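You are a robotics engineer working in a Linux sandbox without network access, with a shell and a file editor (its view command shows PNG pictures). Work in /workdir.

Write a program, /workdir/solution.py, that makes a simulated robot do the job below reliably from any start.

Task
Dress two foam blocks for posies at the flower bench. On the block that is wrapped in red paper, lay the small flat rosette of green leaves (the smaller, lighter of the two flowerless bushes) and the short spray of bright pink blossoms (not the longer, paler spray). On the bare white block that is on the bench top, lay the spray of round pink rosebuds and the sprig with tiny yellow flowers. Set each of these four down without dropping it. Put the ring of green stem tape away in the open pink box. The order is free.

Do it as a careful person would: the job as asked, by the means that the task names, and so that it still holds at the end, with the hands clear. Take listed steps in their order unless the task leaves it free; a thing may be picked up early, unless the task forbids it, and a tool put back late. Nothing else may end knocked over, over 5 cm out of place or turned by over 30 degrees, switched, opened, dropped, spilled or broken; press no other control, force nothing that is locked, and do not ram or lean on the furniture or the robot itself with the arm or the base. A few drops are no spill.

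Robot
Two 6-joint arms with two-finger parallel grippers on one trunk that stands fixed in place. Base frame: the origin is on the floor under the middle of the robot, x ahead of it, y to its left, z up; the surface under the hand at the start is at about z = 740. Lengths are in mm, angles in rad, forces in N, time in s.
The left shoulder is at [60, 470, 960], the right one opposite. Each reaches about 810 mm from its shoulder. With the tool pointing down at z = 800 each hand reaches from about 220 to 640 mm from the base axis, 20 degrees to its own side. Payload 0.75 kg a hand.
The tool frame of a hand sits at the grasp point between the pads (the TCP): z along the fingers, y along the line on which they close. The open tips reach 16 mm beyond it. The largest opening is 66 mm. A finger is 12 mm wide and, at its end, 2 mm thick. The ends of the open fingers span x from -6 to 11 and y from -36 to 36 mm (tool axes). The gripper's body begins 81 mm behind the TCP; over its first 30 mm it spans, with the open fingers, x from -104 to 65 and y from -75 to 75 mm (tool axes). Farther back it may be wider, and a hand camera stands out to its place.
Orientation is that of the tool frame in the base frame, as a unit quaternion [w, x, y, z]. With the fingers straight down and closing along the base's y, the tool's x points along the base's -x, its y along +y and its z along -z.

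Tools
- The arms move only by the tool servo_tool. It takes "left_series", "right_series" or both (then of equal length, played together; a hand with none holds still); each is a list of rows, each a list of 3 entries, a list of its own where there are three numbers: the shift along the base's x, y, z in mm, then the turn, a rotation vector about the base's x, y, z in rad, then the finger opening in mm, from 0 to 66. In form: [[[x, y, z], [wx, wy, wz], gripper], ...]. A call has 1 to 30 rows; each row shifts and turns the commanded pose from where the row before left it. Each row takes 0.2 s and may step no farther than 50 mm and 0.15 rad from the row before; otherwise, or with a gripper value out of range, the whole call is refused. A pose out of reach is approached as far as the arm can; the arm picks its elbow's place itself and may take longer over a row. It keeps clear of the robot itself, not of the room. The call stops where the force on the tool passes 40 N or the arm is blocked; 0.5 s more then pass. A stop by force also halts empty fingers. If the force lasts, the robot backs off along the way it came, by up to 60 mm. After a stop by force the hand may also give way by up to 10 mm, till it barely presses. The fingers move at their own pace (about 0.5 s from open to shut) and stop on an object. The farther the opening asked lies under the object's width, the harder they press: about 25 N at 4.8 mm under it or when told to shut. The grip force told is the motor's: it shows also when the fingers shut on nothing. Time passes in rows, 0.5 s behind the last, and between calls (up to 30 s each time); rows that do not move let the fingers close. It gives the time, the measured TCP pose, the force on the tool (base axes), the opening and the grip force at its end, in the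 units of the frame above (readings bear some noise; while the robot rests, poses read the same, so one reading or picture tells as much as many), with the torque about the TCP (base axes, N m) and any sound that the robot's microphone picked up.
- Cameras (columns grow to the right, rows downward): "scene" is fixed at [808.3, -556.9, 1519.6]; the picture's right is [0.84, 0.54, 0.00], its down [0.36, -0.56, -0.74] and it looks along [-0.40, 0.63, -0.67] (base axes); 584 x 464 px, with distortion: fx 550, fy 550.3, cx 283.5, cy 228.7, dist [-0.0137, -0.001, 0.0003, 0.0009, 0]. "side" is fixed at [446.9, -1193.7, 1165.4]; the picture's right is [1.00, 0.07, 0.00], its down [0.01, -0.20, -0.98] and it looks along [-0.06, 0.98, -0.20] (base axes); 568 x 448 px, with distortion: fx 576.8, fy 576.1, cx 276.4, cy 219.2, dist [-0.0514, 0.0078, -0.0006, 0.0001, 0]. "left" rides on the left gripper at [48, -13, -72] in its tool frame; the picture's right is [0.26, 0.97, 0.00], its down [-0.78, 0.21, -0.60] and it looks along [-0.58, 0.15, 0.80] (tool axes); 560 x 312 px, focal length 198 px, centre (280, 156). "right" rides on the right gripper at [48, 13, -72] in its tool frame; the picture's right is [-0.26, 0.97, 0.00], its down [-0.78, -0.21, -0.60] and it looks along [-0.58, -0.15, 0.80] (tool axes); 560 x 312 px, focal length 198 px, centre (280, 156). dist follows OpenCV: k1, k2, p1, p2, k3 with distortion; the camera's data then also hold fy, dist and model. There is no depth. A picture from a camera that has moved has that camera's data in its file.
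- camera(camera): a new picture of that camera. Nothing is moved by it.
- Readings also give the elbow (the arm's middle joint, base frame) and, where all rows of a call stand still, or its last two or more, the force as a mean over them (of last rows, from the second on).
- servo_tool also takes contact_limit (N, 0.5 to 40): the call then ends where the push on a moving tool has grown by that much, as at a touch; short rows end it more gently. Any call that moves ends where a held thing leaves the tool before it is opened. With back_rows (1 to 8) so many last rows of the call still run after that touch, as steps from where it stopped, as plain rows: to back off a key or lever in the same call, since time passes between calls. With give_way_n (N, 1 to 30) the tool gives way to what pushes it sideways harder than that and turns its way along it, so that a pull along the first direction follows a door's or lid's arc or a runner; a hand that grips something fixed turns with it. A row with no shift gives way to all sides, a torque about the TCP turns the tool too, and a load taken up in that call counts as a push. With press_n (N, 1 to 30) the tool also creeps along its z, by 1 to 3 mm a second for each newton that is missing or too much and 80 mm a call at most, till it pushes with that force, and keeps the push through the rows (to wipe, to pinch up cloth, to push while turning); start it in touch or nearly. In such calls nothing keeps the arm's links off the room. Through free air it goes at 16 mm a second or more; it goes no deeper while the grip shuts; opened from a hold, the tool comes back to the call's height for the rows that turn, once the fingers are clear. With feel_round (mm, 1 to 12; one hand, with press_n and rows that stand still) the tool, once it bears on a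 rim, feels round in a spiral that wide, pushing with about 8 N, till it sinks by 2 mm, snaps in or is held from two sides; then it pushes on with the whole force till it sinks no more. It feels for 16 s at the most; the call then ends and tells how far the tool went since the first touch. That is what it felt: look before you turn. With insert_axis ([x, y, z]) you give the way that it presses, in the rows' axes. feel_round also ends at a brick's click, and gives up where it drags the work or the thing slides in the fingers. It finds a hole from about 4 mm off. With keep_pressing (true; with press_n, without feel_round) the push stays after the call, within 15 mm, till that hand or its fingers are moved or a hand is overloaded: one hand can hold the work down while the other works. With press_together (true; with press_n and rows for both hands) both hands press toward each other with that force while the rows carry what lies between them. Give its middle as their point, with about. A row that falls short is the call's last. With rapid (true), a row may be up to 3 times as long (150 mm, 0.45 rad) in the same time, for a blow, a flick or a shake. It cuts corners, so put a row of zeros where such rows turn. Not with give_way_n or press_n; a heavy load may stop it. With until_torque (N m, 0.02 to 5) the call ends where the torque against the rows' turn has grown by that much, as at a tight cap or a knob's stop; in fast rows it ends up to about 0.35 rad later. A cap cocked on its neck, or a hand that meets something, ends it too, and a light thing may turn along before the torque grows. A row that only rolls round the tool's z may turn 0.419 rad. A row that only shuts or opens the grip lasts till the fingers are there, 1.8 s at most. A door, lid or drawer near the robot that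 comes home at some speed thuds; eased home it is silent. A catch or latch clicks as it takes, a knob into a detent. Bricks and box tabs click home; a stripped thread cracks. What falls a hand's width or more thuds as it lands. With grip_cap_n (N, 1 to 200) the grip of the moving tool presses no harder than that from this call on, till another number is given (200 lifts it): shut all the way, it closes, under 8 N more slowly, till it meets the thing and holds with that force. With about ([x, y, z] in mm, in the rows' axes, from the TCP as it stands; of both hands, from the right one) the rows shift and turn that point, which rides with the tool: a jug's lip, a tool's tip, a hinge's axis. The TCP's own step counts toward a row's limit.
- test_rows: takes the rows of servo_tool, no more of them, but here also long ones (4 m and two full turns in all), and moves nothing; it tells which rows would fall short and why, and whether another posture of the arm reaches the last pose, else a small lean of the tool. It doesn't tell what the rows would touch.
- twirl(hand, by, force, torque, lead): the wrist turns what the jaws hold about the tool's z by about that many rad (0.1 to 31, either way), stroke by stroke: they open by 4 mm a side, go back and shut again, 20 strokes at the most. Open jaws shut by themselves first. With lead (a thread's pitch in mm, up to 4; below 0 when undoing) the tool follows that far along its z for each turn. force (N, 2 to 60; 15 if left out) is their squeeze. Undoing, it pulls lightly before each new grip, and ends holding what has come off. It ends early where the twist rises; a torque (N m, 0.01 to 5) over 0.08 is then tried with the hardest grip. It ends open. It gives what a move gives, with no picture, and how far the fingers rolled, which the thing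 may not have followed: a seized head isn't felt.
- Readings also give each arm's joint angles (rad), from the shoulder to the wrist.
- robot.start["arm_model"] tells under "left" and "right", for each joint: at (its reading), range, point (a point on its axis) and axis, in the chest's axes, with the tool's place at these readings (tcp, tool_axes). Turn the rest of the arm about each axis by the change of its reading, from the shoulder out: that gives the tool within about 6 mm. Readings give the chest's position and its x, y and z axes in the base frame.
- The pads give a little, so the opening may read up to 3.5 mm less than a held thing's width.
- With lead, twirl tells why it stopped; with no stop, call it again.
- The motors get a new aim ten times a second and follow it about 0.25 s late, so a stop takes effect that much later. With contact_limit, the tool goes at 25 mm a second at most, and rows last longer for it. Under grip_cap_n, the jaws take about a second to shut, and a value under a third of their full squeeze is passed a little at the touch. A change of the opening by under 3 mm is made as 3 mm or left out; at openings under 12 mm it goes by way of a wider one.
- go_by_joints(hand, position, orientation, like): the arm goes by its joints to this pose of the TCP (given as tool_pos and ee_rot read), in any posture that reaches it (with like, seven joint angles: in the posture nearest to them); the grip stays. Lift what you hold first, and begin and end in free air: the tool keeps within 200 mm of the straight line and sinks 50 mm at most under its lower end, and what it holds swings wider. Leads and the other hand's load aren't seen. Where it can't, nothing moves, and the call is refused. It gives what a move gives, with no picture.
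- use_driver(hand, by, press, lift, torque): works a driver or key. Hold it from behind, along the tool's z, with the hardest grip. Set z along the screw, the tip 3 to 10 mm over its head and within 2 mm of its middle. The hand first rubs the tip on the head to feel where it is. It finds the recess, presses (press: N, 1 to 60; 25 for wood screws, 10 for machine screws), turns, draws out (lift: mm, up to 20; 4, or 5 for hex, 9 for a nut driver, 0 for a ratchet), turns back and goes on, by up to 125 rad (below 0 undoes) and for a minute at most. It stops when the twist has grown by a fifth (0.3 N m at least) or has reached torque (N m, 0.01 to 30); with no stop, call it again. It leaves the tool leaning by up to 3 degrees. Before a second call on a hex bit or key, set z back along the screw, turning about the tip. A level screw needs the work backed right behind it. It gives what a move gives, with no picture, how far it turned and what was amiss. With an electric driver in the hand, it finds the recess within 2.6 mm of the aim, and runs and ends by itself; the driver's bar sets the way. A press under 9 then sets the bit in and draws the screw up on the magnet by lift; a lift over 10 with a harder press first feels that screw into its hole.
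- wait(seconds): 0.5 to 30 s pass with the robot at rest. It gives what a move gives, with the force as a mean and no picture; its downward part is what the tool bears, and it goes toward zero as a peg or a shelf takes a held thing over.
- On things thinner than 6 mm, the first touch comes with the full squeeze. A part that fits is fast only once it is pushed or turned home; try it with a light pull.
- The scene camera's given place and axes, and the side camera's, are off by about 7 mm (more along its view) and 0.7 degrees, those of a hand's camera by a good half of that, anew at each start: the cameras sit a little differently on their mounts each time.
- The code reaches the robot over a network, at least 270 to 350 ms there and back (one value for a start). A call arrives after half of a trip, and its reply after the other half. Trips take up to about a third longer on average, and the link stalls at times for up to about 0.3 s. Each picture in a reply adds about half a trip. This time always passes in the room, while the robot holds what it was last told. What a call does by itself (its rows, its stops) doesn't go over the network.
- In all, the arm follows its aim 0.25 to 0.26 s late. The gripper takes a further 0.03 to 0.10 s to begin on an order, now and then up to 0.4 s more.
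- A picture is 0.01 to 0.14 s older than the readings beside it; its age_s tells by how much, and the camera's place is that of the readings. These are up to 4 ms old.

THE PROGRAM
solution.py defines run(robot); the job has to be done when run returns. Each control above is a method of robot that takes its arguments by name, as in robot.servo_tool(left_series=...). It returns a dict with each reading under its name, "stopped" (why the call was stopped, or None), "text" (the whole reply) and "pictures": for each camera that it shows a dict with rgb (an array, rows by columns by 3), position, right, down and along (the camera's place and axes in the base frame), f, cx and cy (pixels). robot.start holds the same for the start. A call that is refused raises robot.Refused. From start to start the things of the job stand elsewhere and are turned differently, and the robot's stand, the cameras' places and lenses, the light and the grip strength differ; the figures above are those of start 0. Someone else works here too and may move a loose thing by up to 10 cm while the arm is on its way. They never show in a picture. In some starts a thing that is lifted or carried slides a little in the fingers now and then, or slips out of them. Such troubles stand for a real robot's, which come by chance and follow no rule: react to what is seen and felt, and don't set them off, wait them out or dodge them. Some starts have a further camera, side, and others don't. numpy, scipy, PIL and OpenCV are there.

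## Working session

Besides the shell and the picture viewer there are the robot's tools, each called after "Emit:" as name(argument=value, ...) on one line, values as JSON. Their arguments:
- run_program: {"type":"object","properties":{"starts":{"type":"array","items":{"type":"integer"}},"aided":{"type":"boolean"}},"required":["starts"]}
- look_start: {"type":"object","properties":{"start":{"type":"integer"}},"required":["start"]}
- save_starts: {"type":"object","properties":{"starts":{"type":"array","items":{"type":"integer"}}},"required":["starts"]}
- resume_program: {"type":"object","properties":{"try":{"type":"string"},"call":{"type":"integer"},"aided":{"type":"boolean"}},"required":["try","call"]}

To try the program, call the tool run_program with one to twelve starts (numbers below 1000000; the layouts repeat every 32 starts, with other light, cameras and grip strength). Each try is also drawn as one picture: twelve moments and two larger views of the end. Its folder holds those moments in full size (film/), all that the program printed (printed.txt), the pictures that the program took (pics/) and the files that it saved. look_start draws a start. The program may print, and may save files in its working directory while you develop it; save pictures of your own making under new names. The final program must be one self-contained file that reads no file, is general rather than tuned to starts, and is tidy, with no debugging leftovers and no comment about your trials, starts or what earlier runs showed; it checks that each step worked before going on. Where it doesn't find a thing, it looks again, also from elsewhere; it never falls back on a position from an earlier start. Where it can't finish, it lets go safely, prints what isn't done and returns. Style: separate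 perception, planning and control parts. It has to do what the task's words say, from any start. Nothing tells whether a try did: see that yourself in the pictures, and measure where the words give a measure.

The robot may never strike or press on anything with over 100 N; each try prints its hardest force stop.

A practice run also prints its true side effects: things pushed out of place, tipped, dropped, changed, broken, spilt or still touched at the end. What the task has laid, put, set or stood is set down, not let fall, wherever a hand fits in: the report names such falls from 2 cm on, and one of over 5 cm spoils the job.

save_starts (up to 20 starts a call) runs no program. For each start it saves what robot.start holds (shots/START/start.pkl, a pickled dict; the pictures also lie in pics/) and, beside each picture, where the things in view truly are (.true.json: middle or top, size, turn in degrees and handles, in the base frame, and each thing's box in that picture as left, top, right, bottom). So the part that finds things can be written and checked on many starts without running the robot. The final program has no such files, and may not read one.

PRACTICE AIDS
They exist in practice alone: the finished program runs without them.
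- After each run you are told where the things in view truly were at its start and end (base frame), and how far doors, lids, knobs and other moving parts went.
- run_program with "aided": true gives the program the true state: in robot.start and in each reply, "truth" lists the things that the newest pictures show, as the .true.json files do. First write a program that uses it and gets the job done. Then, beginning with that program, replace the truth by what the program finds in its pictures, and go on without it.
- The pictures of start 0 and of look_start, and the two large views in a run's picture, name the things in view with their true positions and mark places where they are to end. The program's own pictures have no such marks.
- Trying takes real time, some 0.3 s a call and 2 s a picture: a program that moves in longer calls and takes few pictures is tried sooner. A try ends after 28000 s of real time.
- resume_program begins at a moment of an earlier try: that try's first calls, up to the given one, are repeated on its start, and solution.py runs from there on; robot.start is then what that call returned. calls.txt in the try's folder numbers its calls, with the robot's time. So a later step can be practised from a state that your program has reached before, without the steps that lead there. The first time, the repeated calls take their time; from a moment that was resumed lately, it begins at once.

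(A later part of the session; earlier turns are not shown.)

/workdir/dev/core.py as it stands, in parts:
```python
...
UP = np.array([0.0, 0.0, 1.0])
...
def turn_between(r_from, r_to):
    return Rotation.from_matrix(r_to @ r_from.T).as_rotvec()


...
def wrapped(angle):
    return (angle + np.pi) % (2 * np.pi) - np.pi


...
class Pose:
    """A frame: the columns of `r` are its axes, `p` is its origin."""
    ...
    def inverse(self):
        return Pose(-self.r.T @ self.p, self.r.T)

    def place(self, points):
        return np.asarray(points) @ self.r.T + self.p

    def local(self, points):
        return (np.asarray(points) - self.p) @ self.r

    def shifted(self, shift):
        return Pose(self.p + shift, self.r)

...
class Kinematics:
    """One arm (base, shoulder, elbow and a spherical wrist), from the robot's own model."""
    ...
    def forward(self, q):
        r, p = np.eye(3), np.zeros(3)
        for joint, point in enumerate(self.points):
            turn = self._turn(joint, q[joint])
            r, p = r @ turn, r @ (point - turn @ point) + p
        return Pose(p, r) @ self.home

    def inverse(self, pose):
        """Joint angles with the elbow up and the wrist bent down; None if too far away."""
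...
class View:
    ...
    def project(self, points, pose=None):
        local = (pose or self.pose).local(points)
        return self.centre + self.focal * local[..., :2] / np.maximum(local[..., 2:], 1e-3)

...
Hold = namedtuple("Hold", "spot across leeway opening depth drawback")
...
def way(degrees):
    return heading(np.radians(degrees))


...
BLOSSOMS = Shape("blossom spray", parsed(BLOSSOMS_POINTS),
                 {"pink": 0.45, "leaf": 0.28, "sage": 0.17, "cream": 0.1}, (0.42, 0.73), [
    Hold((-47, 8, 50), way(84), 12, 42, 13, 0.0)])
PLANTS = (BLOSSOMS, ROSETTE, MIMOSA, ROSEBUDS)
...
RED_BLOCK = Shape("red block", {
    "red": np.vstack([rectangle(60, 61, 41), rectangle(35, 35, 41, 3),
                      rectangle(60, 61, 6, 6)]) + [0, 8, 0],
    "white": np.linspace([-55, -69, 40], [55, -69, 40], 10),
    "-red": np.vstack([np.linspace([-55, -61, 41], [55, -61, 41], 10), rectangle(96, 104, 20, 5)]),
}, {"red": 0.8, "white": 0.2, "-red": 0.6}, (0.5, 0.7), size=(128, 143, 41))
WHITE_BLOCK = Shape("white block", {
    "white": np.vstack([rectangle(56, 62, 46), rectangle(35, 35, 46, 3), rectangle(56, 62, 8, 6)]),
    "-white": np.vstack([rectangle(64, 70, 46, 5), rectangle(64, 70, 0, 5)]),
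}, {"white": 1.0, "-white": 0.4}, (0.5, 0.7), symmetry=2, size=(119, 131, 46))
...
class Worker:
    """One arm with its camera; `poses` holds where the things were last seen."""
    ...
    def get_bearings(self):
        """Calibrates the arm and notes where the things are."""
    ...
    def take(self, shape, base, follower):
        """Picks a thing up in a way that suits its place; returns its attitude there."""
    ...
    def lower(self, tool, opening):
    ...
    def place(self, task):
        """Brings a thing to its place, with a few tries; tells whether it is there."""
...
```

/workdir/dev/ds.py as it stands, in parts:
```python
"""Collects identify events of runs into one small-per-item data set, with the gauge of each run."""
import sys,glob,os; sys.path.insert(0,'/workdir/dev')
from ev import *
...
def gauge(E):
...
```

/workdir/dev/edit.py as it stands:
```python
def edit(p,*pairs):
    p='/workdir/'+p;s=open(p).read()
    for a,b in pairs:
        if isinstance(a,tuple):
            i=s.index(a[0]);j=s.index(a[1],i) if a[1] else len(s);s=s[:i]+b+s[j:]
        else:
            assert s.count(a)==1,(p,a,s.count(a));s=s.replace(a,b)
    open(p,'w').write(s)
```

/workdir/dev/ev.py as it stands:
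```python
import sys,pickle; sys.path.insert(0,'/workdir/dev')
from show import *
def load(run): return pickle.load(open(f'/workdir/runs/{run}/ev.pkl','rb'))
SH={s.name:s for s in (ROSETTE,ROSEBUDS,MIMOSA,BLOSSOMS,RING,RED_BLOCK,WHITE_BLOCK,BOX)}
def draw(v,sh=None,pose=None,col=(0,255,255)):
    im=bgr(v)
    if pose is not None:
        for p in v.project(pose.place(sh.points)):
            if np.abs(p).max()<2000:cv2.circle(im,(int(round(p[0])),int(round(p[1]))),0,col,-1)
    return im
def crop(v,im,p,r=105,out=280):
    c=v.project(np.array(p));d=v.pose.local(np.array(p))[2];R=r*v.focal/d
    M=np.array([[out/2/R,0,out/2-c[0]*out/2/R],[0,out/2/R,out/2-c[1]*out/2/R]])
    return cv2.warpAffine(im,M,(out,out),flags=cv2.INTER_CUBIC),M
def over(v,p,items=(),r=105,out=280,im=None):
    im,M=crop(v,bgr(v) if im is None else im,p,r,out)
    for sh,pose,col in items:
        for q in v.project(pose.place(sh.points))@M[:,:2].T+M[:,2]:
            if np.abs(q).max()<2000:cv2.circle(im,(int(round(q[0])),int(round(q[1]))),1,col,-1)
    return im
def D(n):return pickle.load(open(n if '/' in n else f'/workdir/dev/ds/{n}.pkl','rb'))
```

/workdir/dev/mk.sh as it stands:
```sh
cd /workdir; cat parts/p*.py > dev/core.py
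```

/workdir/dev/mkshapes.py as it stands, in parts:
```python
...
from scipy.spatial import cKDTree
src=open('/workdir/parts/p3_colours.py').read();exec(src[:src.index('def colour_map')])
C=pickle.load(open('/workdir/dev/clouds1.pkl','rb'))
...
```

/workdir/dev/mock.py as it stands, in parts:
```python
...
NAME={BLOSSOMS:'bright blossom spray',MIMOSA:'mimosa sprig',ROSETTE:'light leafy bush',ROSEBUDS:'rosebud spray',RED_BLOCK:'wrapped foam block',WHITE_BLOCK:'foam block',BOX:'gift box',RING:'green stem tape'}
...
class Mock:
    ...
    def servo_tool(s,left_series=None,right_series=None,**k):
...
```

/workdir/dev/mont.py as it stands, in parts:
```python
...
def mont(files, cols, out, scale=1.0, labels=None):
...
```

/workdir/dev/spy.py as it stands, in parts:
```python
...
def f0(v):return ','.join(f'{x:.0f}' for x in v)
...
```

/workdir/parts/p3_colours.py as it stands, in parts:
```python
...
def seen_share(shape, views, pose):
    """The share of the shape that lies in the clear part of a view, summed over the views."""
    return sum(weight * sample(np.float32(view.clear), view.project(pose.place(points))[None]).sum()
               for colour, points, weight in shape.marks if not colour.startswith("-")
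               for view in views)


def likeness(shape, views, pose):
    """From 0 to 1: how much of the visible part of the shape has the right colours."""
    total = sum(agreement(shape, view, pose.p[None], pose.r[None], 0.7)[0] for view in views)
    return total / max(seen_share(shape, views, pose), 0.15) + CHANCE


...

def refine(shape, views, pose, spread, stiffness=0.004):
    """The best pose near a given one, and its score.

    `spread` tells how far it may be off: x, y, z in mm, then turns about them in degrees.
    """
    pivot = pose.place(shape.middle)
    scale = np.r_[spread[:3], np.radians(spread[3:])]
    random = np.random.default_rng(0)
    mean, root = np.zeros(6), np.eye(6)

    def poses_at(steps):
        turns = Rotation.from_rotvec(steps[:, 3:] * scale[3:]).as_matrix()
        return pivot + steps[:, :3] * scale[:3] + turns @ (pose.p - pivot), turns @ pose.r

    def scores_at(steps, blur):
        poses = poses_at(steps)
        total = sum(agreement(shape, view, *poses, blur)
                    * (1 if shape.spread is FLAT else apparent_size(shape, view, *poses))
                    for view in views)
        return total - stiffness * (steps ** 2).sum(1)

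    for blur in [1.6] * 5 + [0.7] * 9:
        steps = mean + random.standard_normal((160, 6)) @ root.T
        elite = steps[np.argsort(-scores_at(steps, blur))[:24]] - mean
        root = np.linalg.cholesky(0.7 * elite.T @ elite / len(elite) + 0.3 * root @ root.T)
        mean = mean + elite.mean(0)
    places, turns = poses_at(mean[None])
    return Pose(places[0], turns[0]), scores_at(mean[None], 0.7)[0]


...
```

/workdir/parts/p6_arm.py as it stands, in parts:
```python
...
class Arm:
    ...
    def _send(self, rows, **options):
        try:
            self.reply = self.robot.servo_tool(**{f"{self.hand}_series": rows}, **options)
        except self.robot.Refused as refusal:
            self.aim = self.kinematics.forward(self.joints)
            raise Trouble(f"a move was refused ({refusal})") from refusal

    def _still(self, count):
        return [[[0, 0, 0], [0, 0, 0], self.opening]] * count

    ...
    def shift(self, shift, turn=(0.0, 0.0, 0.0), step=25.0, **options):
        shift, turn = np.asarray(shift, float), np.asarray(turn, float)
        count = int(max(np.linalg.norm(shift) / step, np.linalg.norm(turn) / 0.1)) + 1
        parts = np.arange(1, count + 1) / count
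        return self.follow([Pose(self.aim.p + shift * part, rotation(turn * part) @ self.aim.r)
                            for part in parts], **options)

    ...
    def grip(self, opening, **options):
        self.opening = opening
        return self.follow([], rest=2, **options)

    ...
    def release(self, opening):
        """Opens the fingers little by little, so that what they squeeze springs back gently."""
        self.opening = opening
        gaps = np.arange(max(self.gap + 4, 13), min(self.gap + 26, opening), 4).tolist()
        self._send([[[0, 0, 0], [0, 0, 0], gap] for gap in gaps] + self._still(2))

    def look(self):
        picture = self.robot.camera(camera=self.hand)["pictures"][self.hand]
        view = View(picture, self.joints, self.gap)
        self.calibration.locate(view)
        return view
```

```bash
cd /workdir; cat > /tmp/ed.py <<'E'
import sys; sys.path.insert(0,'/workdir/dev')
from edit import edit
edit('parts/p3_colours.py',
('def refine(shape, views, pose, spread, stiffness=0.004):','def refine(shape, views, pose, spread, pivot=None, stiffness=0.004):'),
('''    `spread` tells how far it may be off: x, y, z in mm, then turns about them in degrees.
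    """
    pivot = pose.place(shape.middle)
''','''    `spread` tells how far it may be off: x, y, z in mm, then turns about a pivot in degrees.
    """
    pivot = pose.place(shape.middle) if pivot is None else pivot
'''))
E
python3 /tmp/ed.py; sh dev/mk.sh; cat > dev/h3.py <<'E'
"""Collects views with a plant in hand."""
from ds import *
out=[]
for d in sorted(glob.glob('/workdir/runs/01[578]*/ev.pkl')):
    run=d.split('/')[-2]
    if not os.path.exists(f'/workdir/runs/{run}/calls.pkl'):continue
    E=load(run);g=gauge(E);C=pickle.load(open(f'/workdir/runs/{run}/calls.pkl','rb'))
    K=Kinematics(pickle.load(open('/workdir/shots/0/start.pkl','rb')),'left')
    last=None
    for e in E:
        sh=SH[e[2]]
        if e[0]=='moved' and sh in PLANTS:last=e
        elif e[0]=='moved' and sh in(RED_BLOCK,WHITE_BLOCK) and last and e[3][0].gap<60 and e[1]-last[1]<16:
            s=SH[last[2]];v0=last[3][0];v=e[3][0]
            c=[c for c in C if c[0]>last[1] and c[1]['left_series'][-1][2]==0][1]
            q=np.array(c[2]['left_joint angles'])[K.JOINTS]
            tool=v0.tool@K.forward(v0.joints).inverse()@K.forward(q)
            pose=refine(s,[v0],last[4],(2,2,1,2,2,3))[0]
            for x in e[3]:x.maps={}
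            out.append(dict(run=run,n=e[1],name=s.name,views=e[3],in_hand=tool.inverse()@pose,pose0=pose,t0=last[5][NAME[s]],t1=e[5][NAME[s]],g=g,gap0=c[2]['left_finger_gap']))
            last=None
pickle.dump(out,open('/workdir/dev/held.pkl','wb'));print(len(out))
E
cat > dev/h4.py <<'E'
from ds import *
D_=pickle.load(open('/workdir/dev/held.pkl','rb'))
def fit(sh,V,p,tool,spread,st):return refine(sh,V,p,spread,tool.p+8*tool.r[:,2],st)[0]
def errs(d,p):
    sh=SH[d['name']];g=d['g'];c=d['pose0'].local(g.place(d['t0'][:3]))
    return np.r_[p.place(c)-g.place(d['t1'][:3]),np.degrees(wrapped((p.r@d['pose0'].r.T).T.__rmatmul__(np.eye(3)).T[1,0]*0+Pose([0,0,0],p.r@d['pose0'].r.T).yaw-np.radians(d['t1'][3]-d['t0'][3])))]
if __name__=='__main__':
  for sh in PLANTS:
    R=[];ims=[]
    for d in D_:
        if d['name']!=sh.name or d['t0'][4]>60:continue
        v=d['views'][0];p=v.tool@d['in_hand']
        f=fit(sh,[v],p,v.tool,(3,3,3,10,10,8),0.004)
        a,b=errs(d,p),errs(d,f);R.append(np.r_[np.linalg.norm(a[:2]),abs(a[2]),abs(a[3]),np.linalg.norm(b[:2]),abs(b[2]),abs(b[3]),likeness(sh,[v],p),likeness(sh,[v],f),seen_share(sh,[v],f)])
        if sh.name.startswith(sys.argv[1]):
            print(d['run'][4:],a.round(),b.round(),R[-1][6:].round(2),np.degrees(v.tool.r.T@turn_between(p.r,f.r)).round(),f"t{d['t0'][4]:.0f}>{d['t1'][4]:.0f}")
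            im=draw(v,sh,f);ims.append(im[:220,110:450])
    print(sh.name,len(R),np.mean(R,0).round(2))
    if ims:mont(ims[:16],4,'/workdir/view/m0.png')
E
cd dev; export OMP_NUM_THREADS=1; python3 h3.py; python3 h4.py bloss
```

```text
105
start10 [ 0.  2. -2.  6.] [ 2. -4. -4. 13.] [0.25 0.39 0.04] [ 4. -1. -6.] t9>16
start12 [-5.  4. -4. 12.] [-6.  8. -7. 17.] [0.25 0.31 0.02] [ 4. -2. -3.] t9>9
start13 [-7. -3. -3.  0.] [-7. -3. -3.  0.] [0.25 0.25 0.  ] [-0.  0.  0.] t9>15
start14 [ 1. -2. -0. 16.] [ 2. -3. -3. 16.] [0.25 0.3  0.01] [ 4. -3.  2.] t9>16
start15 [-4. -5. -2.  0.] [-4. -5. -2.  0.] [0.25 0.25 0.  ] [ 0.  0. -0.] t9>9
start3 [-1.  7. -3. 15.] [-1.  7. -3. 15.] [0.25 0.25 0.  ] [-0. -0.  0.] t9>9
start4 [-5. -0. -2.  4.] [-5. -0. -2.  4.] [0.25 0.25 0.  ] [0. 0. 0.] t9>12
start7 [-1.  3. -1. 10.] [-0.  7. -3. 10.] [0.25 0.41 0.04] [11. -4.  5.] t9>10
start8 [ 2. -3. -6. -1.] [ 2. -3. -6. -1.] [0.25 0.25 0.  ] [-0.  0.  0.] t9>15
start8 [-4.  7. -3. 17.] [-4.  7. -3. 17.] [0.25 0.25 0.  ] [0. 0. 0.] t9>13
start9 [ 1. -3. -9.  0.] [ 1. -3. -9.  0.] [0.25 0.25 0.  ] [ 0. -0.  0.] t9>16
start24 [ 1. -0.  1.  5.] [ 2. -5.  6. -2.] [0.19 0.32 0.04] [4. 5. 8.] t6>9
start25 [ 8.  1. -4. 13.] [ 5.  3. -6.  7.] [0.14 0.26 0.04] [ 7. -1.  9.] t9>15
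start25 [ 4.  1. -3.  1.] [ 2. -4.  0. -5.] [0.11 0.36 0.14] [-6. -4.  6.] t8>18
start28 [-1. -5. -4. 11.] [-5. 10.  3. -8.] [0.39 0.75 0.2 ] [-9. 10. 17.] t9>13
start29 [ 3. -1. -0.  0.] [ 2. 10.  5.  6.] [0.04 0.55 0.14] [-19.  -2.  -2.] t9>3
start30 [-2.  1. -2.  0.] [-4. -3.  6. -6.] [0.12 0.29 0.12] [ 6. -8.  5.] t9>10
start31 [-0.  2. -4. 16.] [-3. -1. -9. 15.] [0.11 0.18 0.03] [ 0. -6.  2.] t9>14
start16 [-2.  3. -2. -1.] [-7.  5.  1. -9.] [0.13 0.3  0.2 ] [ 3. -2.  8.] t9>12
start17 [-0. -2. -1.  1.] [16. -1.  5. 13.] [0.09 0.4  0.19] [-18.  -7.  -4.] t9>12
start18 [-2.  6.  1. 18.] [-1. -3. -3.  8.] [0.13 0.38 0.08] [-3. -4.  9.] t9>14
start18 [ 37. -73. -16.  -0.] [ 34. -75. -16.   1.] [0.42 0.7  0.12] [-2.  0. -2.] t24>32
start19 [ 0.  3. -2. 13.] [ 1. -6. -6.  0.] [0.18 0.36 0.11] [-5. -3. 11.] t9>8
start20 [10. -3.  3.  2.] [5. 3. 8. 4.] [0.13 0.39 0.15] [-7. -4. -0.] t9>12
start21 [-18.  13.   1.  -8.] [-17.   6.   7.  -3.] [0.09 0.22 0.09] [ 4. -5. -6.] t9>7
start22 [-2.  9. -3. 16.] [-1. -3. -2.  7.] [0.14 0.39 0.08] [-3.  3.  9.] t9>16
start22 [ 3. -3. -1. -3.] [-2.  9.  4.  7.] [0.24 0.5  0.16] [-13.  -7.  -9.] t7>11
start23 [ 6.  0. -4. 15.] [ 3. -1. -5. 15.] [0.09 0.33 0.11] [4. 0. 2.] t9>13
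blossom spray 28 [8.21 3.14 7.35 9.57 4.87 7.43 0.2  0.35 0.08]
leaf rosette 27 [36.7   6.36  3.63 37.96  8.2   4.95  0.24  0.35  0.04]
yellow sprig 24 [1.157e+01 4.910e+00 1.214e+01 1.214e+01 4.850e+00 1.245e+01 2.200e-01
 2.900e-01 1.000e-02]
rosebud spray 20 [1.022e+01 4.080e+00 2.500e+00 1.073e+01 6.770e+00 3.690e+00 2.100e-01
 2.600e-01 1.000e-02]
```

View /workdir/view/m0.png

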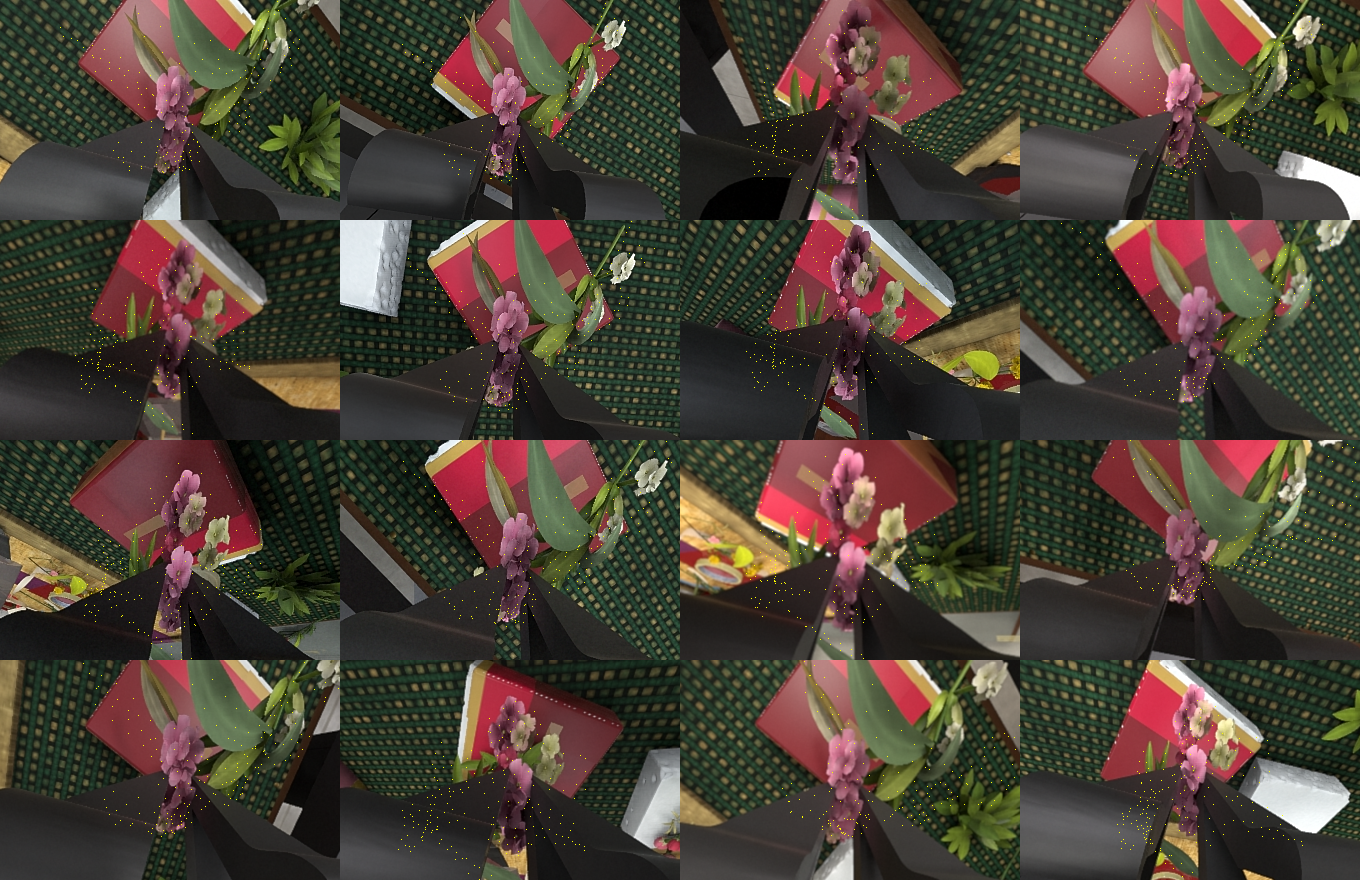

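```bash
cd /workdir/dev; sed -i "s/v=d\['views'\]\[0\];p=v.tool/v=d['views'][0];v.mask_fingers();p=v.tool/; s/print(d\['run'\]\[4:\],a.round()/0 and print(d['run'][4:],a.round()/" h4.py; export OMP_NUM_THREADS=1; python3 h4.py bloss; cat > h5.py <<'E'
from h4 import *
for sh in PLANTS:
    if not sh.name.startswith(sys.argv[1]):continue
    R=[]
    for d in D_:
        if d['name']!=sh.name or d['t0'][4]>40 or d['t0'][2]>775:continue
        v=d['views'][0];p=v.tool@d['in_hand'];a=errs(d,p);T=d['in_hand'].inverse()
        y=T.r[:,1]*np.sign(T.r[:,1]@sh.holds[0].across)
        tip=T.place([0,0,16])
        R.append((int(d['in_hand'].p[0]>0),round(np.degrees(np.arctan2(y[1],y[0]))),f"{d['run'][2:3]}/{d['run'][9:]} slant{np.degrees(np.arcsin(y[2])):.0f} dir{T.r[0,2]:.2f},{T.r[1,2]:.2f} tip{tip.round().astype(int)} err{a.round().astype(int)} t{d['t1'][4]:.0f} gap{d['gap0']:.0f}>{v.gap:.0f}"))
    for r in sorted(R):print(*r)
E
python3 h5.py bloss
```

```text
blossom spray 28 [ 8.21  3.14  7.35 12.51  4.58  9.5   0.23  0.56  0.48]
leaf rosette 27 [36.7   6.36  3.63 37.74  8.52  5.05  0.81  0.89  0.7 ]
yellow sprig 24 [11.57  4.91 12.14 12.37 10.56 13.29  0.2   0.41  0.17]
rosebud spray 20 [10.22  4.08  2.5  13.74  8.96  5.21  0.34  0.65  0.63]
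0 78 7/29 slant-2 dir0.22,-0.08 tip[-43   6  35] err[ 3 -1  0  0] t3 gap14>9
0 81 5/4 slant-3 dir0.41,-0.11 tip[-38   7  36] err[-5  0 -2  4] t12 gap11>7
0 81 8/18 slant3 dir-0.32,0.11 tip[-55   6  40] err[ 37 -73 -16   0] t32 gap12>6
0 82 5/13 slant-3 dir0.41,-0.11 tip[-43   6  37] err[-7 -3 -3  0] t15 gap13>10
0 82 5/15 slant-3 dir0.41,-0.11 tip[-40   6  37] err[-4 -5 -2  0] t9 gap14>9
0 82 5/8 slant-4 dir0.42,-0.12 tip[-40   2  39] err[ 2 -3 -6 -1] t15 gap13>8
0 82 5/9 slant-3 dir0.50,-0.11 tip[-37   5  36] err[ 1 -3 -9  0] t16 gap11>7
0 82 7/30 slant-3 dir0.40,-0.11 tip[-39   5  38] err[-2  1 -2  0] t10 gap13>10
0 82 8/16 slant-3 dir0.42,-0.11 tip[-41   4  36] err[-2  3 -2 -1] t12 gap13>8
0 82 8/17 slant-4 dir0.40,-0.12 tip[-39   5  38] err[ 0 -2 -1  1] t12 gap13>8
0 82 8/20 slant0 dir0.30,-0.04 tip[-43   8  37] err[10 -3  3  2] t12 gap13>8
0 83 8/21 slant1 dir0.28,-0.02 tip[-48  10  27] err[-18  13   1  -8] t7 gap21>15
1 85 5/14 slant1 dir0.42,-0.02 tip[-38  11  39] err[ 1 -2  0 16] t16 gap12>9
1 85 5/8 slant1 dir0.41,-0.02 tip[-40   6  38] err[-4  7 -3 17] t13 gap12>8
1 85 8/18 slant2 dir0.41,-0.00 tip[-40  11  38] err[-2  6  1 18] t14 gap12>7
1 85 8/19 slant1 dir0.39,-0.03 tip[-40  10  38] err[ 0  3 -2 13] t8 gap12>8
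1 85 8/22 slant-0 dir0.39,-0.04 tip[-42   9  36] err[-2  9 -3 16] t16 gap12>7
1 86 5/10 slant1 dir0.40,-0.01 tip[-42   8  35] err[ 0  2 -2  6] t16 gap13>8
1 86 5/12 slant1 dir0.50,-0.02 tip[-37   7  39] err[-5  4 -4 12] t9 gap12>8
1 86 5/3 slant1 dir0.50,-0.01 tip[-37   7  40] err[-1  7 -3 15] t9 gap12>8
1 86 5/7 slant0 dir0.40,-0.03 tip[-41   8  36] err[-1  3 -1 10] t10 gap13>8
1 86 7/25 slant0 dir0.40,-0.02 tip[-42   7  38] err[ 8  1 -4 13] t15 gap12>8
1 86 7/31 slant1 dir0.41,-0.01 tip[-38  11  37] err[ 0  2 -4 16] t14 gap13>8
1 86 8/23 slant1 dir0.41,-0.01 tip[-43  11  36] err[ 6  0 -4 15] t13 gap13>8
1 87 7/28 slant1 dir0.39,-0.01 tip[-44   9  37] err[-1 -5 -4 11] t13 gap13>8
```

View /workdir/view/m0.png

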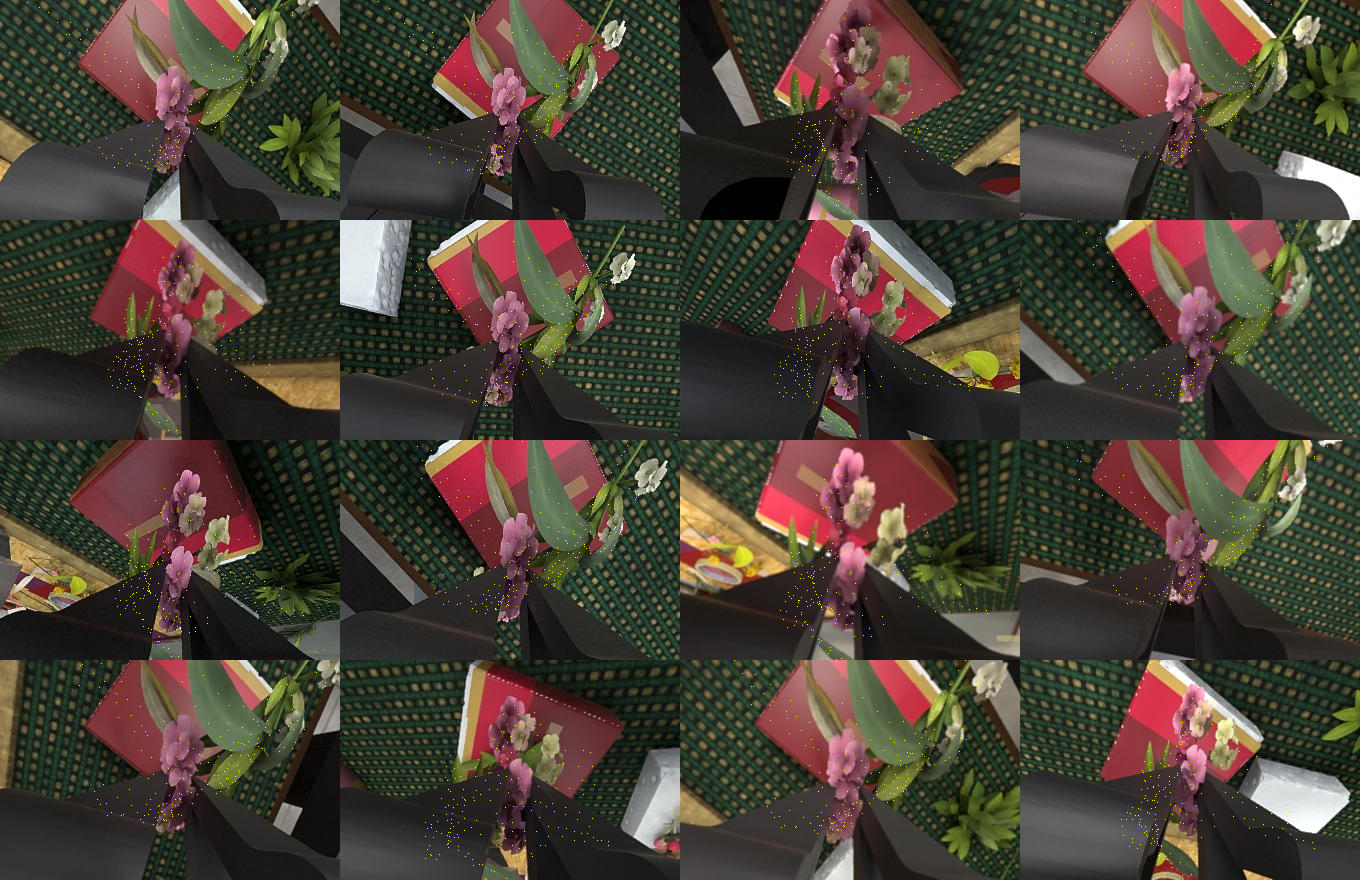

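```bash
cd /workdir; cat > dev/x2.py <<'E'
import numpy as np
from scipy.spatial.transform import Rotation
def make(robot):
    st={'r':robot.start}
    def z():
        w,x,y,zz=st['r']['left_ee_rot'];return Rotation.from_quat([x,y,zz,w]).as_matrix()[:,2]
    def go(rows,**k):
        r=st['r']=robot.servo_tool(left_series=[[(-b*z()).tolist(),(t*z()).tolist(),g] for b,t,g in rows],**k)
        T=[t for t in r.get('truth',[]) if t['name']=='bright blossom spray']
        print(np.round(r['left_tool_pos']).astype(int),r['left_finger_gap'],[(np.round(t['centre']).astype(int).tolist(),round(t['yaw']),round(t['tilt'])) for t in T])
        return r['left_finger_gap']
    return go
E
cat > solution.py <<'E'
import sys
sys.path.insert(0, '/workdir/dev')
from x2 import make
def run(robot):
    go=make(robot)
    for i in range(4):
        g=go([(0,0,28),(4,0,28),(4,0,28),(0,0,28)])
        g=go([(0,0,42)]*2)
        if g>40:break
    go([(9,0,42)]*5)
E
```

```text
(no output)
```

Emit:
resume_program(try="018_start18", call=86, aided=true)

```text
start 18: the program ran to its end; ended at 225 s after 5 calls; force stops 0; side effects: none; picture: runs/019_start18/film.png
truly, at the start (base frame, mm): light leafy bush middle [277.0, 283.0, 766.0], turned -90.0 degrees; wrapped foam block middle [301.0, 56.0, 761.0], turned 87.0 degrees; rosebud spray middle [401.0, 487.0, 756.0], turned 176.0 degrees; foam block middle [448.0, 239.0, 763.0], turned 89.0 degrees; mimosa sprig middle [590.0, 68.0, 759.0], turned -91.0 degrees; bright blossom spray middle [735.0, 269.0, 766.0], turned -90.0 degrees; green stem tape middle [353.0, -88.0, 746.0], turned 2.0 degrees; gift box middle [408.0, -232.0, 788.0], turned -8.0 degrees; black paper offcut middle [607.0, -97.0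, 744.0], its own corners [[533.0, -40.0, 756.0], [550.0, -155.0, 751.0], [675.0, -179.0, 741.0], [669.0, -15.0, 740.0]], 100% lying open; short maroon offcut middle [636.0, -109.0, 742.0], its own corners [[595.0, -81.0, 742.0], [580.0, -156.0, 748.0], [691.0, -184.0, 741.0], [678.0, -15.0, 740.0]], 100% lying open; gold wrapping sheet middle [587.0, -273.0, 747.0], its own corners [[499.0, -201.0, 750.0], [515.0, -362.0, 740.0], [674.0, -348.0, 740.0], [660.0, -184.0, 740.0]], 100% lying open
truly, at the end (base frame, mm): light leafy bush middle [277.0, 283.0, 766.0], turned -90.0 degrees; wrapped foam block middle [301.0, 60.0, 761.0], turned 85.0 degrees; rosebud spray middle [401.0, 487.0, 756.0], turned 176.0 degrees; foam block middle [448.0, 239.0, 763.0], turned 89.0 degrees; mimosa sprig middle [590.0, 68.0, 759.0], turned -91.0 degrees; bright blossom spray middle [289.0, 31.0, 797.0], turned -100.0 degrees; green stem tape middle [404.0, -239.0, 750.0], turned 25.0 degrees; gift box middle [408.0, -232.0, 788.0], turned -8.0 degrees; gold wrapping sheet middle [587.0, -273.0, 747.0], its own corners [[499.0, -201.0, 750.0], [515.0, -362.0, 740.0], [674.0, -348.0, 740.0], [660.0, -184.0, 740.0]], 100% lying open; black paper offcut middle [607.0, -97.0, 744.0], its own corners [[533.0, -40.0, 756.0], [550.0, -155.0, 751.0], [675.0, -179.0, 741.0], [669.0, -15.0, 740.0]], 100% lying open; small grey offcut middle [640.0, -343.0, 747.0], its own corners [[617.0, -278.0, 754.0], [621.0, -346.0, 745.0], [662.0, -454.0, 741.0], [660.0, -293.0, 753.0]], 100% lying open
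[235  44 825] 29.1 [([287, 39, 800], -92, 2)]
[235  43 826] 31.6 [([287, 39, 801], -92, 2)]
[232  44 828] 28.8 [([286, 39, 800], -93, 2)]
[231  43 829] 41.9 [([288, 31, 798], -100, 4)]
[220  34 861] 41.9 [([289, 31, 797], -100, 6)]
```

```bash
cd /workdir; cat > /tmp/ed.py <<'E'
import sys; sys.path.insert(0,'/workdir/dev')
from edit import edit
edit('parts/p6_arm.py',
('''        """Opens the fingers little by little, so that what they squeeze springs back gently."""
''','''        """Opens the fingers little by little, so that what they squeeze springs back gently.

        Fingers that catch between the parts of a plant are eased out till they can open.
        """
'''),
('''for gap in gaps] + self._still(2))
''','''for gap in gaps] + self._still(2))
        for _ in range(6):
            if self.gap > opening - 4.5:
                break
            self.opening = max(self.gap - 4, 13)
            self.shift(-8 * self.tool.r[:, 2], step=4)
            self.grip(opening)
'''))
E
python3 /tmp/ed.py; sh dev/mk.sh; cat > dev/x3.py <<'E'
import spy,core
from core import *
from spy import T,f0
def job_for(trials,sh=BLOSSOMS):
  def job(robot):
    w=Worker(robot,'left',{});w.get_bearings();n=spy.NAME[sh];pg=core.plan_grasps;cur={}
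    core.plan_grasps=lambda arm,s,pose,h,holds:[g for g in pg(arm,s,pose,h,holds[:1]) if (g.tool.local(pose.p)[0]>0)==cur['side']]
    for hold,side in trials:
        sh.holds=[hold];cur['side']=side
        try:
            a=T[n].copy();w.take(sh,RED_BLOCK,None);g0=w.arm.gap
            I=w.load.in_hand.inverse();y=I.r[:,1]*np.sign(I.r[:,1]@hold.across)
            w.arm.shift(UP*30);w.arm._send(w.arm._still(12));b=T[n].copy();g1=w.arm.gap
            p=w.arm.tool@w.load.in_hand;p0=w.load.taken_at@w.load.in_hand
            tw=b[3]-a[3]-np.degrees(wrapped(p.yaw-p0.yaw))
            w.lower(w.load.taken_at.shifted(-UP*4),hold.opening);c=T[n]
            print(f'az{np.degrees(np.arctan2(y[1],y[0])):.0f} sl{np.degrees(np.arcsin(y[2])):.0f} side{side} tip',f0(I.place([0,0,16])),f'gap{g0:.0f}>{g1:.0f} twist{tw:.0f} t{b[4]:.0f} back',f0(c-a))
        except Trouble as e:print(e)
  return job
E
cat > solution.py <<'E'
import sys
sys.path.insert(0, '/workdir/dev')
import spy
from x3 import *
def run(robot):
    H=lambda az,x=-47,d=13:Hold((x,8,50),way(az),4.2,42,d,0)
    spy.run(robot,job_for([(H(86),1),(H(86),0),(H(78),1),(H(78),0),(H(94),1),(H(94),0),(H(70),1),(H(70),0),(H(84,-52),1),(H(84,-52),0),(H(84,-42),1),(H(84,-42),0)]))
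E
```

```text
(no output)
```

Emit:
run_program(starts=[18,20], aided=true)

```text
start 18: the program ran to its end; ended at 801 s after 261 calls; force stops 2, the hardest at 40 N; side effects: blossom is still touched; picture: runs/020_start18/film.png
truly, at the start (base frame, mm): light leafy bush middle [277.0, 283.0, 766.0], turned -90.0 degrees; wrapped foam block middle [301.0, 56.0, 761.0], turned 87.0 degrees; rosebud spray middle [401.0, 487.0, 756.0], turned 176.0 degrees; foam block middle [448.0, 239.0, 763.0], turned 89.0 degrees; mimosa sprig middle [590.0, 68.0, 759.0], turned -91.0 degrees; bright blossom spray middle [735.0, 269.0, 766.0], turned -90.0 degrees; green stem tape middle [353.0, -88.0, 746.0], turned 2.0 degrees; gift box middle [408.0, -232.0, 788.0], turned -8.0 degrees; black paper offcut middle [607.0, -97.0, 744.0], its own corners [[533.0, -40.0, 756.0], [550.0, -155.0, 751.0], [675.0, -179.0, 741.0], [669.0, -15.0, 740.0]], 100% lying open; short maroon offcut middle [636.0, -109.0, 742.0], its own corners [[595.0, -81.0, 742.0], [580.0, -156.0, 748.0], [691.0, -184.0, 741.0], [678.0, -15.0, 740.0]], 100% lying open; gold wrapping sheet middle [587.0, -273.0, 747.0], its own corners [[499.0, -201.0, 750.0], [515.0, -362.0, 740.0], [674.0, -348.0, 740.0], [660.0, -184.0, 740.0]], 100% lying open
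truly, at the end (base frame, mm): light leafy bush middle [277.0, 283.0, 766.0], turned -90.0 degrees; wrapped foam block middle [301.0, 56.0, 761.0], turned 87.0 degrees; rosebud spray middle [401.0, 487.0, 756.0], turned 176.0 degrees; foam block middle [448.0, 239.0, 763.0], turned 89.0 degrees; mimosa sprig middle [590.0, 68.0, 759.0], turned -91.0 degrees; bright blossom spray middle [510.0, 251.0, 967.0], turned 168.0 degrees; green stem tape middle [353.0, -88.0, 746.0], turned 2.0 degrees; gift box middle [408.0, -232.0, 788.0], turned -8.0 degrees; lily stem middle [818.0, 161.0, 805.0], turned -87.0 degrees; pale blossom spray middle [821.0, 213.0, 773.0], turned -101.0 degrees; red wrapping square middle [726.0, 125.0, 740.0], its own corners [[671.0, 206.0, 740.0], [620.0, 77.0, 740.0], [792.0, 37.0, 740.0], [823.0, 182.0, 740.0]], 100% lying open; narrow tape roll middle [736.0, 121.0, 747.0], turned -90.0 degrees; free end of the tape middle [741.0, 120.0, 747.0], its own corners [[698.0, 142.0, 741.0], [698.0, 142.0, 752.0], [694.0, 108.0, 753.0], [694.0, 108.0, 741.0]], 33% lying open; peony bud stem middle [828.0, 324.0, 780.0], turned -88.0 degrees; white rose spray middle [875.0, 199.0, 841.0], turned -107.0 degrees; black paper offcut middle [607.0, -97.0, 744.0], its own corners [[533.0, -40.0, 756.0], [550.0, -155.0, 751.0], [675.0, -179.0, 741.0], [669.0, -15.0, 740.0]], 100% lying open
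az86 sl1 side1 tip -41,7,37 gap9>8 twist-14 t14 back -13,-3,85,-17,1
the blossom spray is out of reach
the blossom spray can't be found
time up

start 20: the program ran to its end; ended at 676 s after 334 calls; force stops 0; side effects: none; picture: runs/020_start20/film.png
truly, at the start (base frame, mm): light leafy bush middle [277.0, 383.0, 766.0], turned -90.0 degrees; wrapped foam block middle [392.0, 170.0, 761.0], turned 129.0 degrees; rosebud spray middle [391.0, 533.0, 756.0], turned 5.0 degrees; foam block middle [444.0, 367.0, 763.0], turned 174.0 degrees; mimosa sprig middle [590.0, 168.0, 759.0], turned -91.0 degrees; bright blossom spray middle [735.0, 369.0, 766.0], turned -90.0 degrees; green stem tape middle [399.0, -45.0, 746.0], turned 30.0 degrees; gift box middle [364.0, -217.0, 788.0], turned 44.0 degrees; black paper offcut middle [607.0, 3.0, 744.0], its own corners [[533.0, 60.0, 756.0], [550.0, -55.0, 751.0], [675.0, -79.0, 741.0], [669.0, 85.0, 740.0]], 100% lying open; gold wrapping sheet middle [587.0, -173.0, 747.0], its own corners [[499.0, -101.0, 750.0], [515.0, -262.0, 740.0], [674.0, -248.0, 740.0], [660.0, -84.0, 740.0]], 100% lying open; short maroon offcut middle [636.0, -9.0, 742.0], its own corners [[595.0, 19.0, 742.0], [580.0, -56.0, 748.0], [691.0, -84.0, 741.0], [678.0, 85.0, 740.0]], 100% lying open
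truly, at the end (base frame, mm): light leafy bush middle [277.0, 383.0, 766.0], turned -90.0 degrees; wrapped foam block middle [392.0, 170.0, 761.0], turned 129.0 degrees; rosebud spray middle [391.0, 533.0, 756.0], turned 5.0 degrees; foam block middle [444.0, 367.0, 763.0], turned 174.0 degrees; mimosa sprig middle [590.0, 168.0, 759.0], turned -91.0 degrees; bright blossom spray middle [655.0, 429.0, 766.0], turned -57.0 degrees; green stem tape middle [399.0, -45.0, 746.0], turned 30.0 degrees; gift box middle [364.0, -217.0, 788.0], turned 44.0 degrees; foam crumb middle [568.0, 421.0, 741.0], turned 110.0 degrees; pale blossom spray middle [821.0, 313.0, 773.0], turned -101.0 degrees; peony bud stem middle [829.0, 424.0, 780.0], turned -88.0 degrees; lily stem middle [818.0, 260.0, 805.0], turned -87.0 degrees; red wrapping square middle [727.0, 222.0, 740.0], its own corners [[676.0, 306.0, 740.0], [617.0, 180.0, 740.0], [787.0, 130.0, 740.0], [827.0, 274.0, 740.0]], 100% lying open; narrow tape roll middle [736.0, 218.0, 747.0], turned -93.0 degrees; free end of the tape middle [741.0, 217.0, 747.0], its own corners [[699.0, 241.0, 741.0], [699.0, 241.0, 752.0], [694.0, 207.0, 753.0], [694.0, 207.0, 741.0]], 34% lying open; white rose spray middle [875.0, 299.0, 841.0], turned -107.0 degrees
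az87 sl-1 side1 tip -39,7,39 gap10>7 twist-15 t12 back -4,-7,0,-4,0
az86 sl0 side0 tip -42,8,37 gap11>8 twist-0 t9 back -13,18,0,9,0
az81 sl1 side1 tip -39,7,38 gap10>8 twist-18 t9 back -9,-6,0,-1,0
az78 sl-0 side0 tip -43,8,36 gap11>9 twist-0 t9 back -8,6,0,4,0
az94 sl1 side1 tip -42,8,38 gap11>8 twist-6 t12 back -2,-8,0,-1,0
az91 sl2 side0 tip -42,9,37 gap10>8 twist2 t10 back -16,10,0,6,0
az73 sl0 side1 tip -38,8,39 gap10>7 twist-25 t14 back -7,10,0,0,0
az69 sl-1 side0 tip -45,7,37 gap12>10 twist-2 t10 back 0,0,0,1,0
az87 sl-1 side1 tip -53,8,37 gap11>9 twist6 t7 back -8,11,0,3,0
az81 sl1 side0 tip -49,8,37 gap8>7 twist5 t17 back 10,3,0,-2,0
az87 sl-2 side1 tip -44,8,29 gap12>6 twist-5 t13 back -23,15,76,27,11
az87 sl-2 side0 tip -43,9,34 gap8>7 twist-18 t8 back 0,8,-76,-9,-11
```

```bash
cd /workdir; cat > /tmp/a.py <<'E'
import sys,pickle,glob,numpy as np
for s in(18,20):
  C=pickle.load(open(f'runs/020_start{s}/calls.pkl','rb'))
  i=[i for i,(n,k,r,T) in enumerate(C) if k['left_series'][-1][2]>0 and T.get('bright blossom spray',[0,0,0])[2]>800][0]
  for n,k,r,T in C[i-7:i+3]:print(s,n,np.round(r['left_tool_pos']).astype(int),k['left_series'][-1][2],r['left_finger_gap'],np.round(T['bright blossom spray']).astype(int))
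E
python3 /tmp/a.py; ls runs/020_start18/pics | grep png | tr '\n' ' ' | cut -c1-400;  ls runs/020_start20/pics | grep png | tail -12 | tr '\n' ' '; grep -E 'SHORT|STOP' runs/020_start18/log.txt | cut -c1-150 | head
```

```text
18 34 [690 278 793] 0 8.4 [ 738  258  771 -105   16]
18 35 [690 277 793] 0 8.4 [ 738  258  770 -105   15]
18 36 [688 278 783] 42 32.2 [ 738  260  766 -106    9]
18 37 [684 280 779] 28.200000000000003 29.1 [ 737  262  768 -107   13]
18 38 [683 280 780] 42 30.7 [ 737  260  769 -107   13]
18 39 [679 281 777] 26.7 25.1 [ 737  261  767 -107   12]
18 40 [678 279 778] 42 40.6 [ 737  265  767 -108   10]
18 41 [663 278 818] 42 40.9 [ 723  263  808 -108   11]
18 42 [662 279 862] 42 40.9 [ 722  266  851 -107   10]
18 43 [651 291 888] 66.0 41.9 [650 335 846  11  37]
20 302 [640 398 786] 0 6.1 [687 414 770 -79  14]
20 303 [641 399 785] 42 13.4 [688 410 769 -77  10]
20 304 [637 399 782] 13 13.1 [684 410 768 -78  11]
20 305 [638 399 785] 42 33.6 [687 409 767 -79  10]
20 306 [636 399 784] 29.6 31.0 [682 414 768 -74   9]
20 307 [636 400 784] 42 41.9 [669 419 776 -52  18]
20 308 [622 401 801] 42 41.9 [652 422 793 -48  20]
20 309 [625 400 850] 42 41.9 [655 421 842 -48  20]
20 310 [628 405 905] 66.0 65.9 [661 425 766 -63   9]
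20 312 [619 369 907] 66.0 65.9 [661 425 766 -63   9]
000_left.png 000_right.png 000_scene.png 000_side.png 003_left.png 005_left.png 008_left.png 010_left.png 013_left.png 016_left.png 019_left.png 022_left.png 026_left.png 028_left.png 059_left.png 061_left.png 064_left.png 066_left.png 069_left.png 072_left.png 074_left.png 077_left.png 079_left.png 082_left.png 085_left.png 087_left.png 089_left.png 092_left.png 094_left.png 097_left.png 099_left
294_left.png 296_left.png 298_left.png 300_left.png 325_left.png 327_left.png 329_left.png 331_left.png 358_left.png 360_left.png 362_left.png 364_left.png 164 t524   SHORT left hand out of reach, approached as far as the arm can: row 23 (row 23: the arm would meet the other arm; short by 7.0 mm and 0.07 
165 t525   SHORT left hand out of reach, approached as far as the arm can: row 1 (row 1: the arm would meet the other arm; short by 7.0 mm and 0.07 ra
166 t526   SHORT left hand out of reach, approached as far as the arm can: row 1 (row 1: the arm would meet the other arm; short by 5.0 mm and 0.052 r
167 t527   SHORT left hand out of reach, approached as far as the arm can: row 1 (row 1: the arm would meet the other arm; short by 11.0 mm and 0.122 
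168 t528   SHORT left hand out of reach, approached as far as the arm can: row 1 (row 1: the arm would meet the other arm; short by 7.0 mm and 0.07 ra
169 t529   SHORT left hand out of reach, approached as far as the arm can: row 1 (row 1: the arm would meet the other arm; short by 5.0 mm and 0.052 r
170 t530   SHORT left hand out of reach, approached as far as the arm can: row 1 (row 1: the arm would meet the other arm; short by 24.0 mm and 0.122 
171 t532   SHORT left hand out of reach, approached as far as the arm can: row 1 (row 1: the arm would meet the other arm; short by 15.0 mm and 0.07 r
172 t533   SHORT left hand out of reach, approached as far as the arm can: row 1 (row 1: the arm would meet the other arm; short by 10.0 mm and 0.052 
173 t534   SHORT left hand out of reach, approached as far as the arm can: row 1 (row 1: the arm would meet the other arm; short by 24.0 mm and 0.122 
```

```bash
cd /workdir; cat > /tmp/a.py <<'E'
import cv2,numpy as np
ims=[cv2.imread(f'runs/020_start18/pics/{n}_left.png')[:230,130:450] for n in('028','059','061','064')]
cv2.imwrite('view/m0.png',cv2.resize(np.vstack([np.hstack(ims[:2]),np.hstack(ims[2:])]),None,fx=2,fy=2,interpolation=cv2.INTER_CUBIC))
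import pickle
C=pickle.load(open(f'runs/020_start18/calls.pkl','rb'))
print([(n,r['left_finger_gap']) for n,k,r,T in C if n>42][::8])
E
python3 /tmp/a.py
```

```text
[(43, 41.9), (59, 44.6), (75, 45.3), (90, 45.6), (106, 58.9), (122, 60.1), (137, 65.7), (152, 65.7), (165, 65.7), (173, 65.7), (181, 65.7), (194, 65.7), (210, 66.0), (226, 65.7), (242, 65.7), (257, 65.7)]
```

View /workdir/view/m0.png

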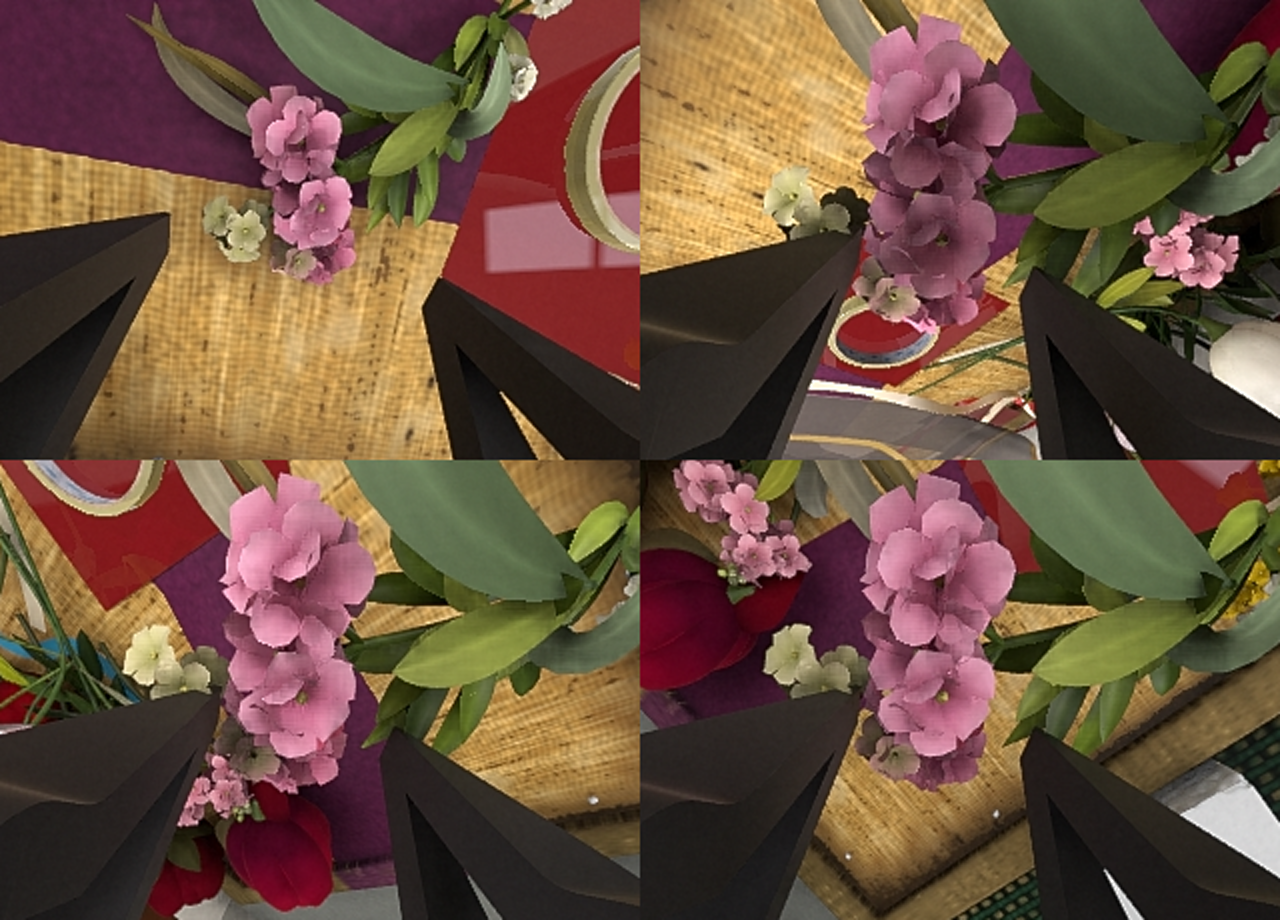

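```bash
cd /workdir; cat > /tmp/a.py <<'E'
import sys; sys.path.insert(0,'/workdir/dev')
from ds import *
E=load('020_start20')
e=[e for e in E if e[0]=='moved'][3];v=e[3][0];p=e[4]
e2=[e for e in E if e[0]=='identify' and len(e[3])==2][1]
S=4.4
def P(q):return (int((q[0]+95)*S),int((80-q[1])*S))
xs,ys=np.meshgrid(np.arange(700)/S-95,80-np.arange(700)/S)
im=cv2.remap(bgr(v),v.project(p.place(np.stack([xs,ys,xs*0+45],-1))).astype(np.float32),None,cv2.INTER_CUBIC)
im2=np.zeros_like(im);pts=BLOSSOMS.points
for q in pts[np.argsort(pts[:,2])]:
    c=cv2.applyColorMap(np.uint8([[min(255,q[2]*4)]]),cv2.COLORMAP_TURBO)[0,0].tolist()
    cv2.putText(im2,f'{q[2]:.0f}',(P(q)[0]-8,P(q)[1]+4),0,0.4,c,1)
for a in(im,im2):
    for t in range(-80,61,20):
        cv2.putText(a,str(t),(P((t,0))[0]-10,695),0,0.45,(255,255,255),1);cv2.putText(a,str(t),(0,P((0,t))[1]+4),0,0.45,(255,255,255),1)
        for u in range(-60,61,20):cv2.drawMarker(a,P((t,u)),(255,255,255),0,5,1)
cv2.imwrite('view/m0.png',np.hstack([im,im2]))
E
python3 /tmp/a.py
```

```text
(no output)
```

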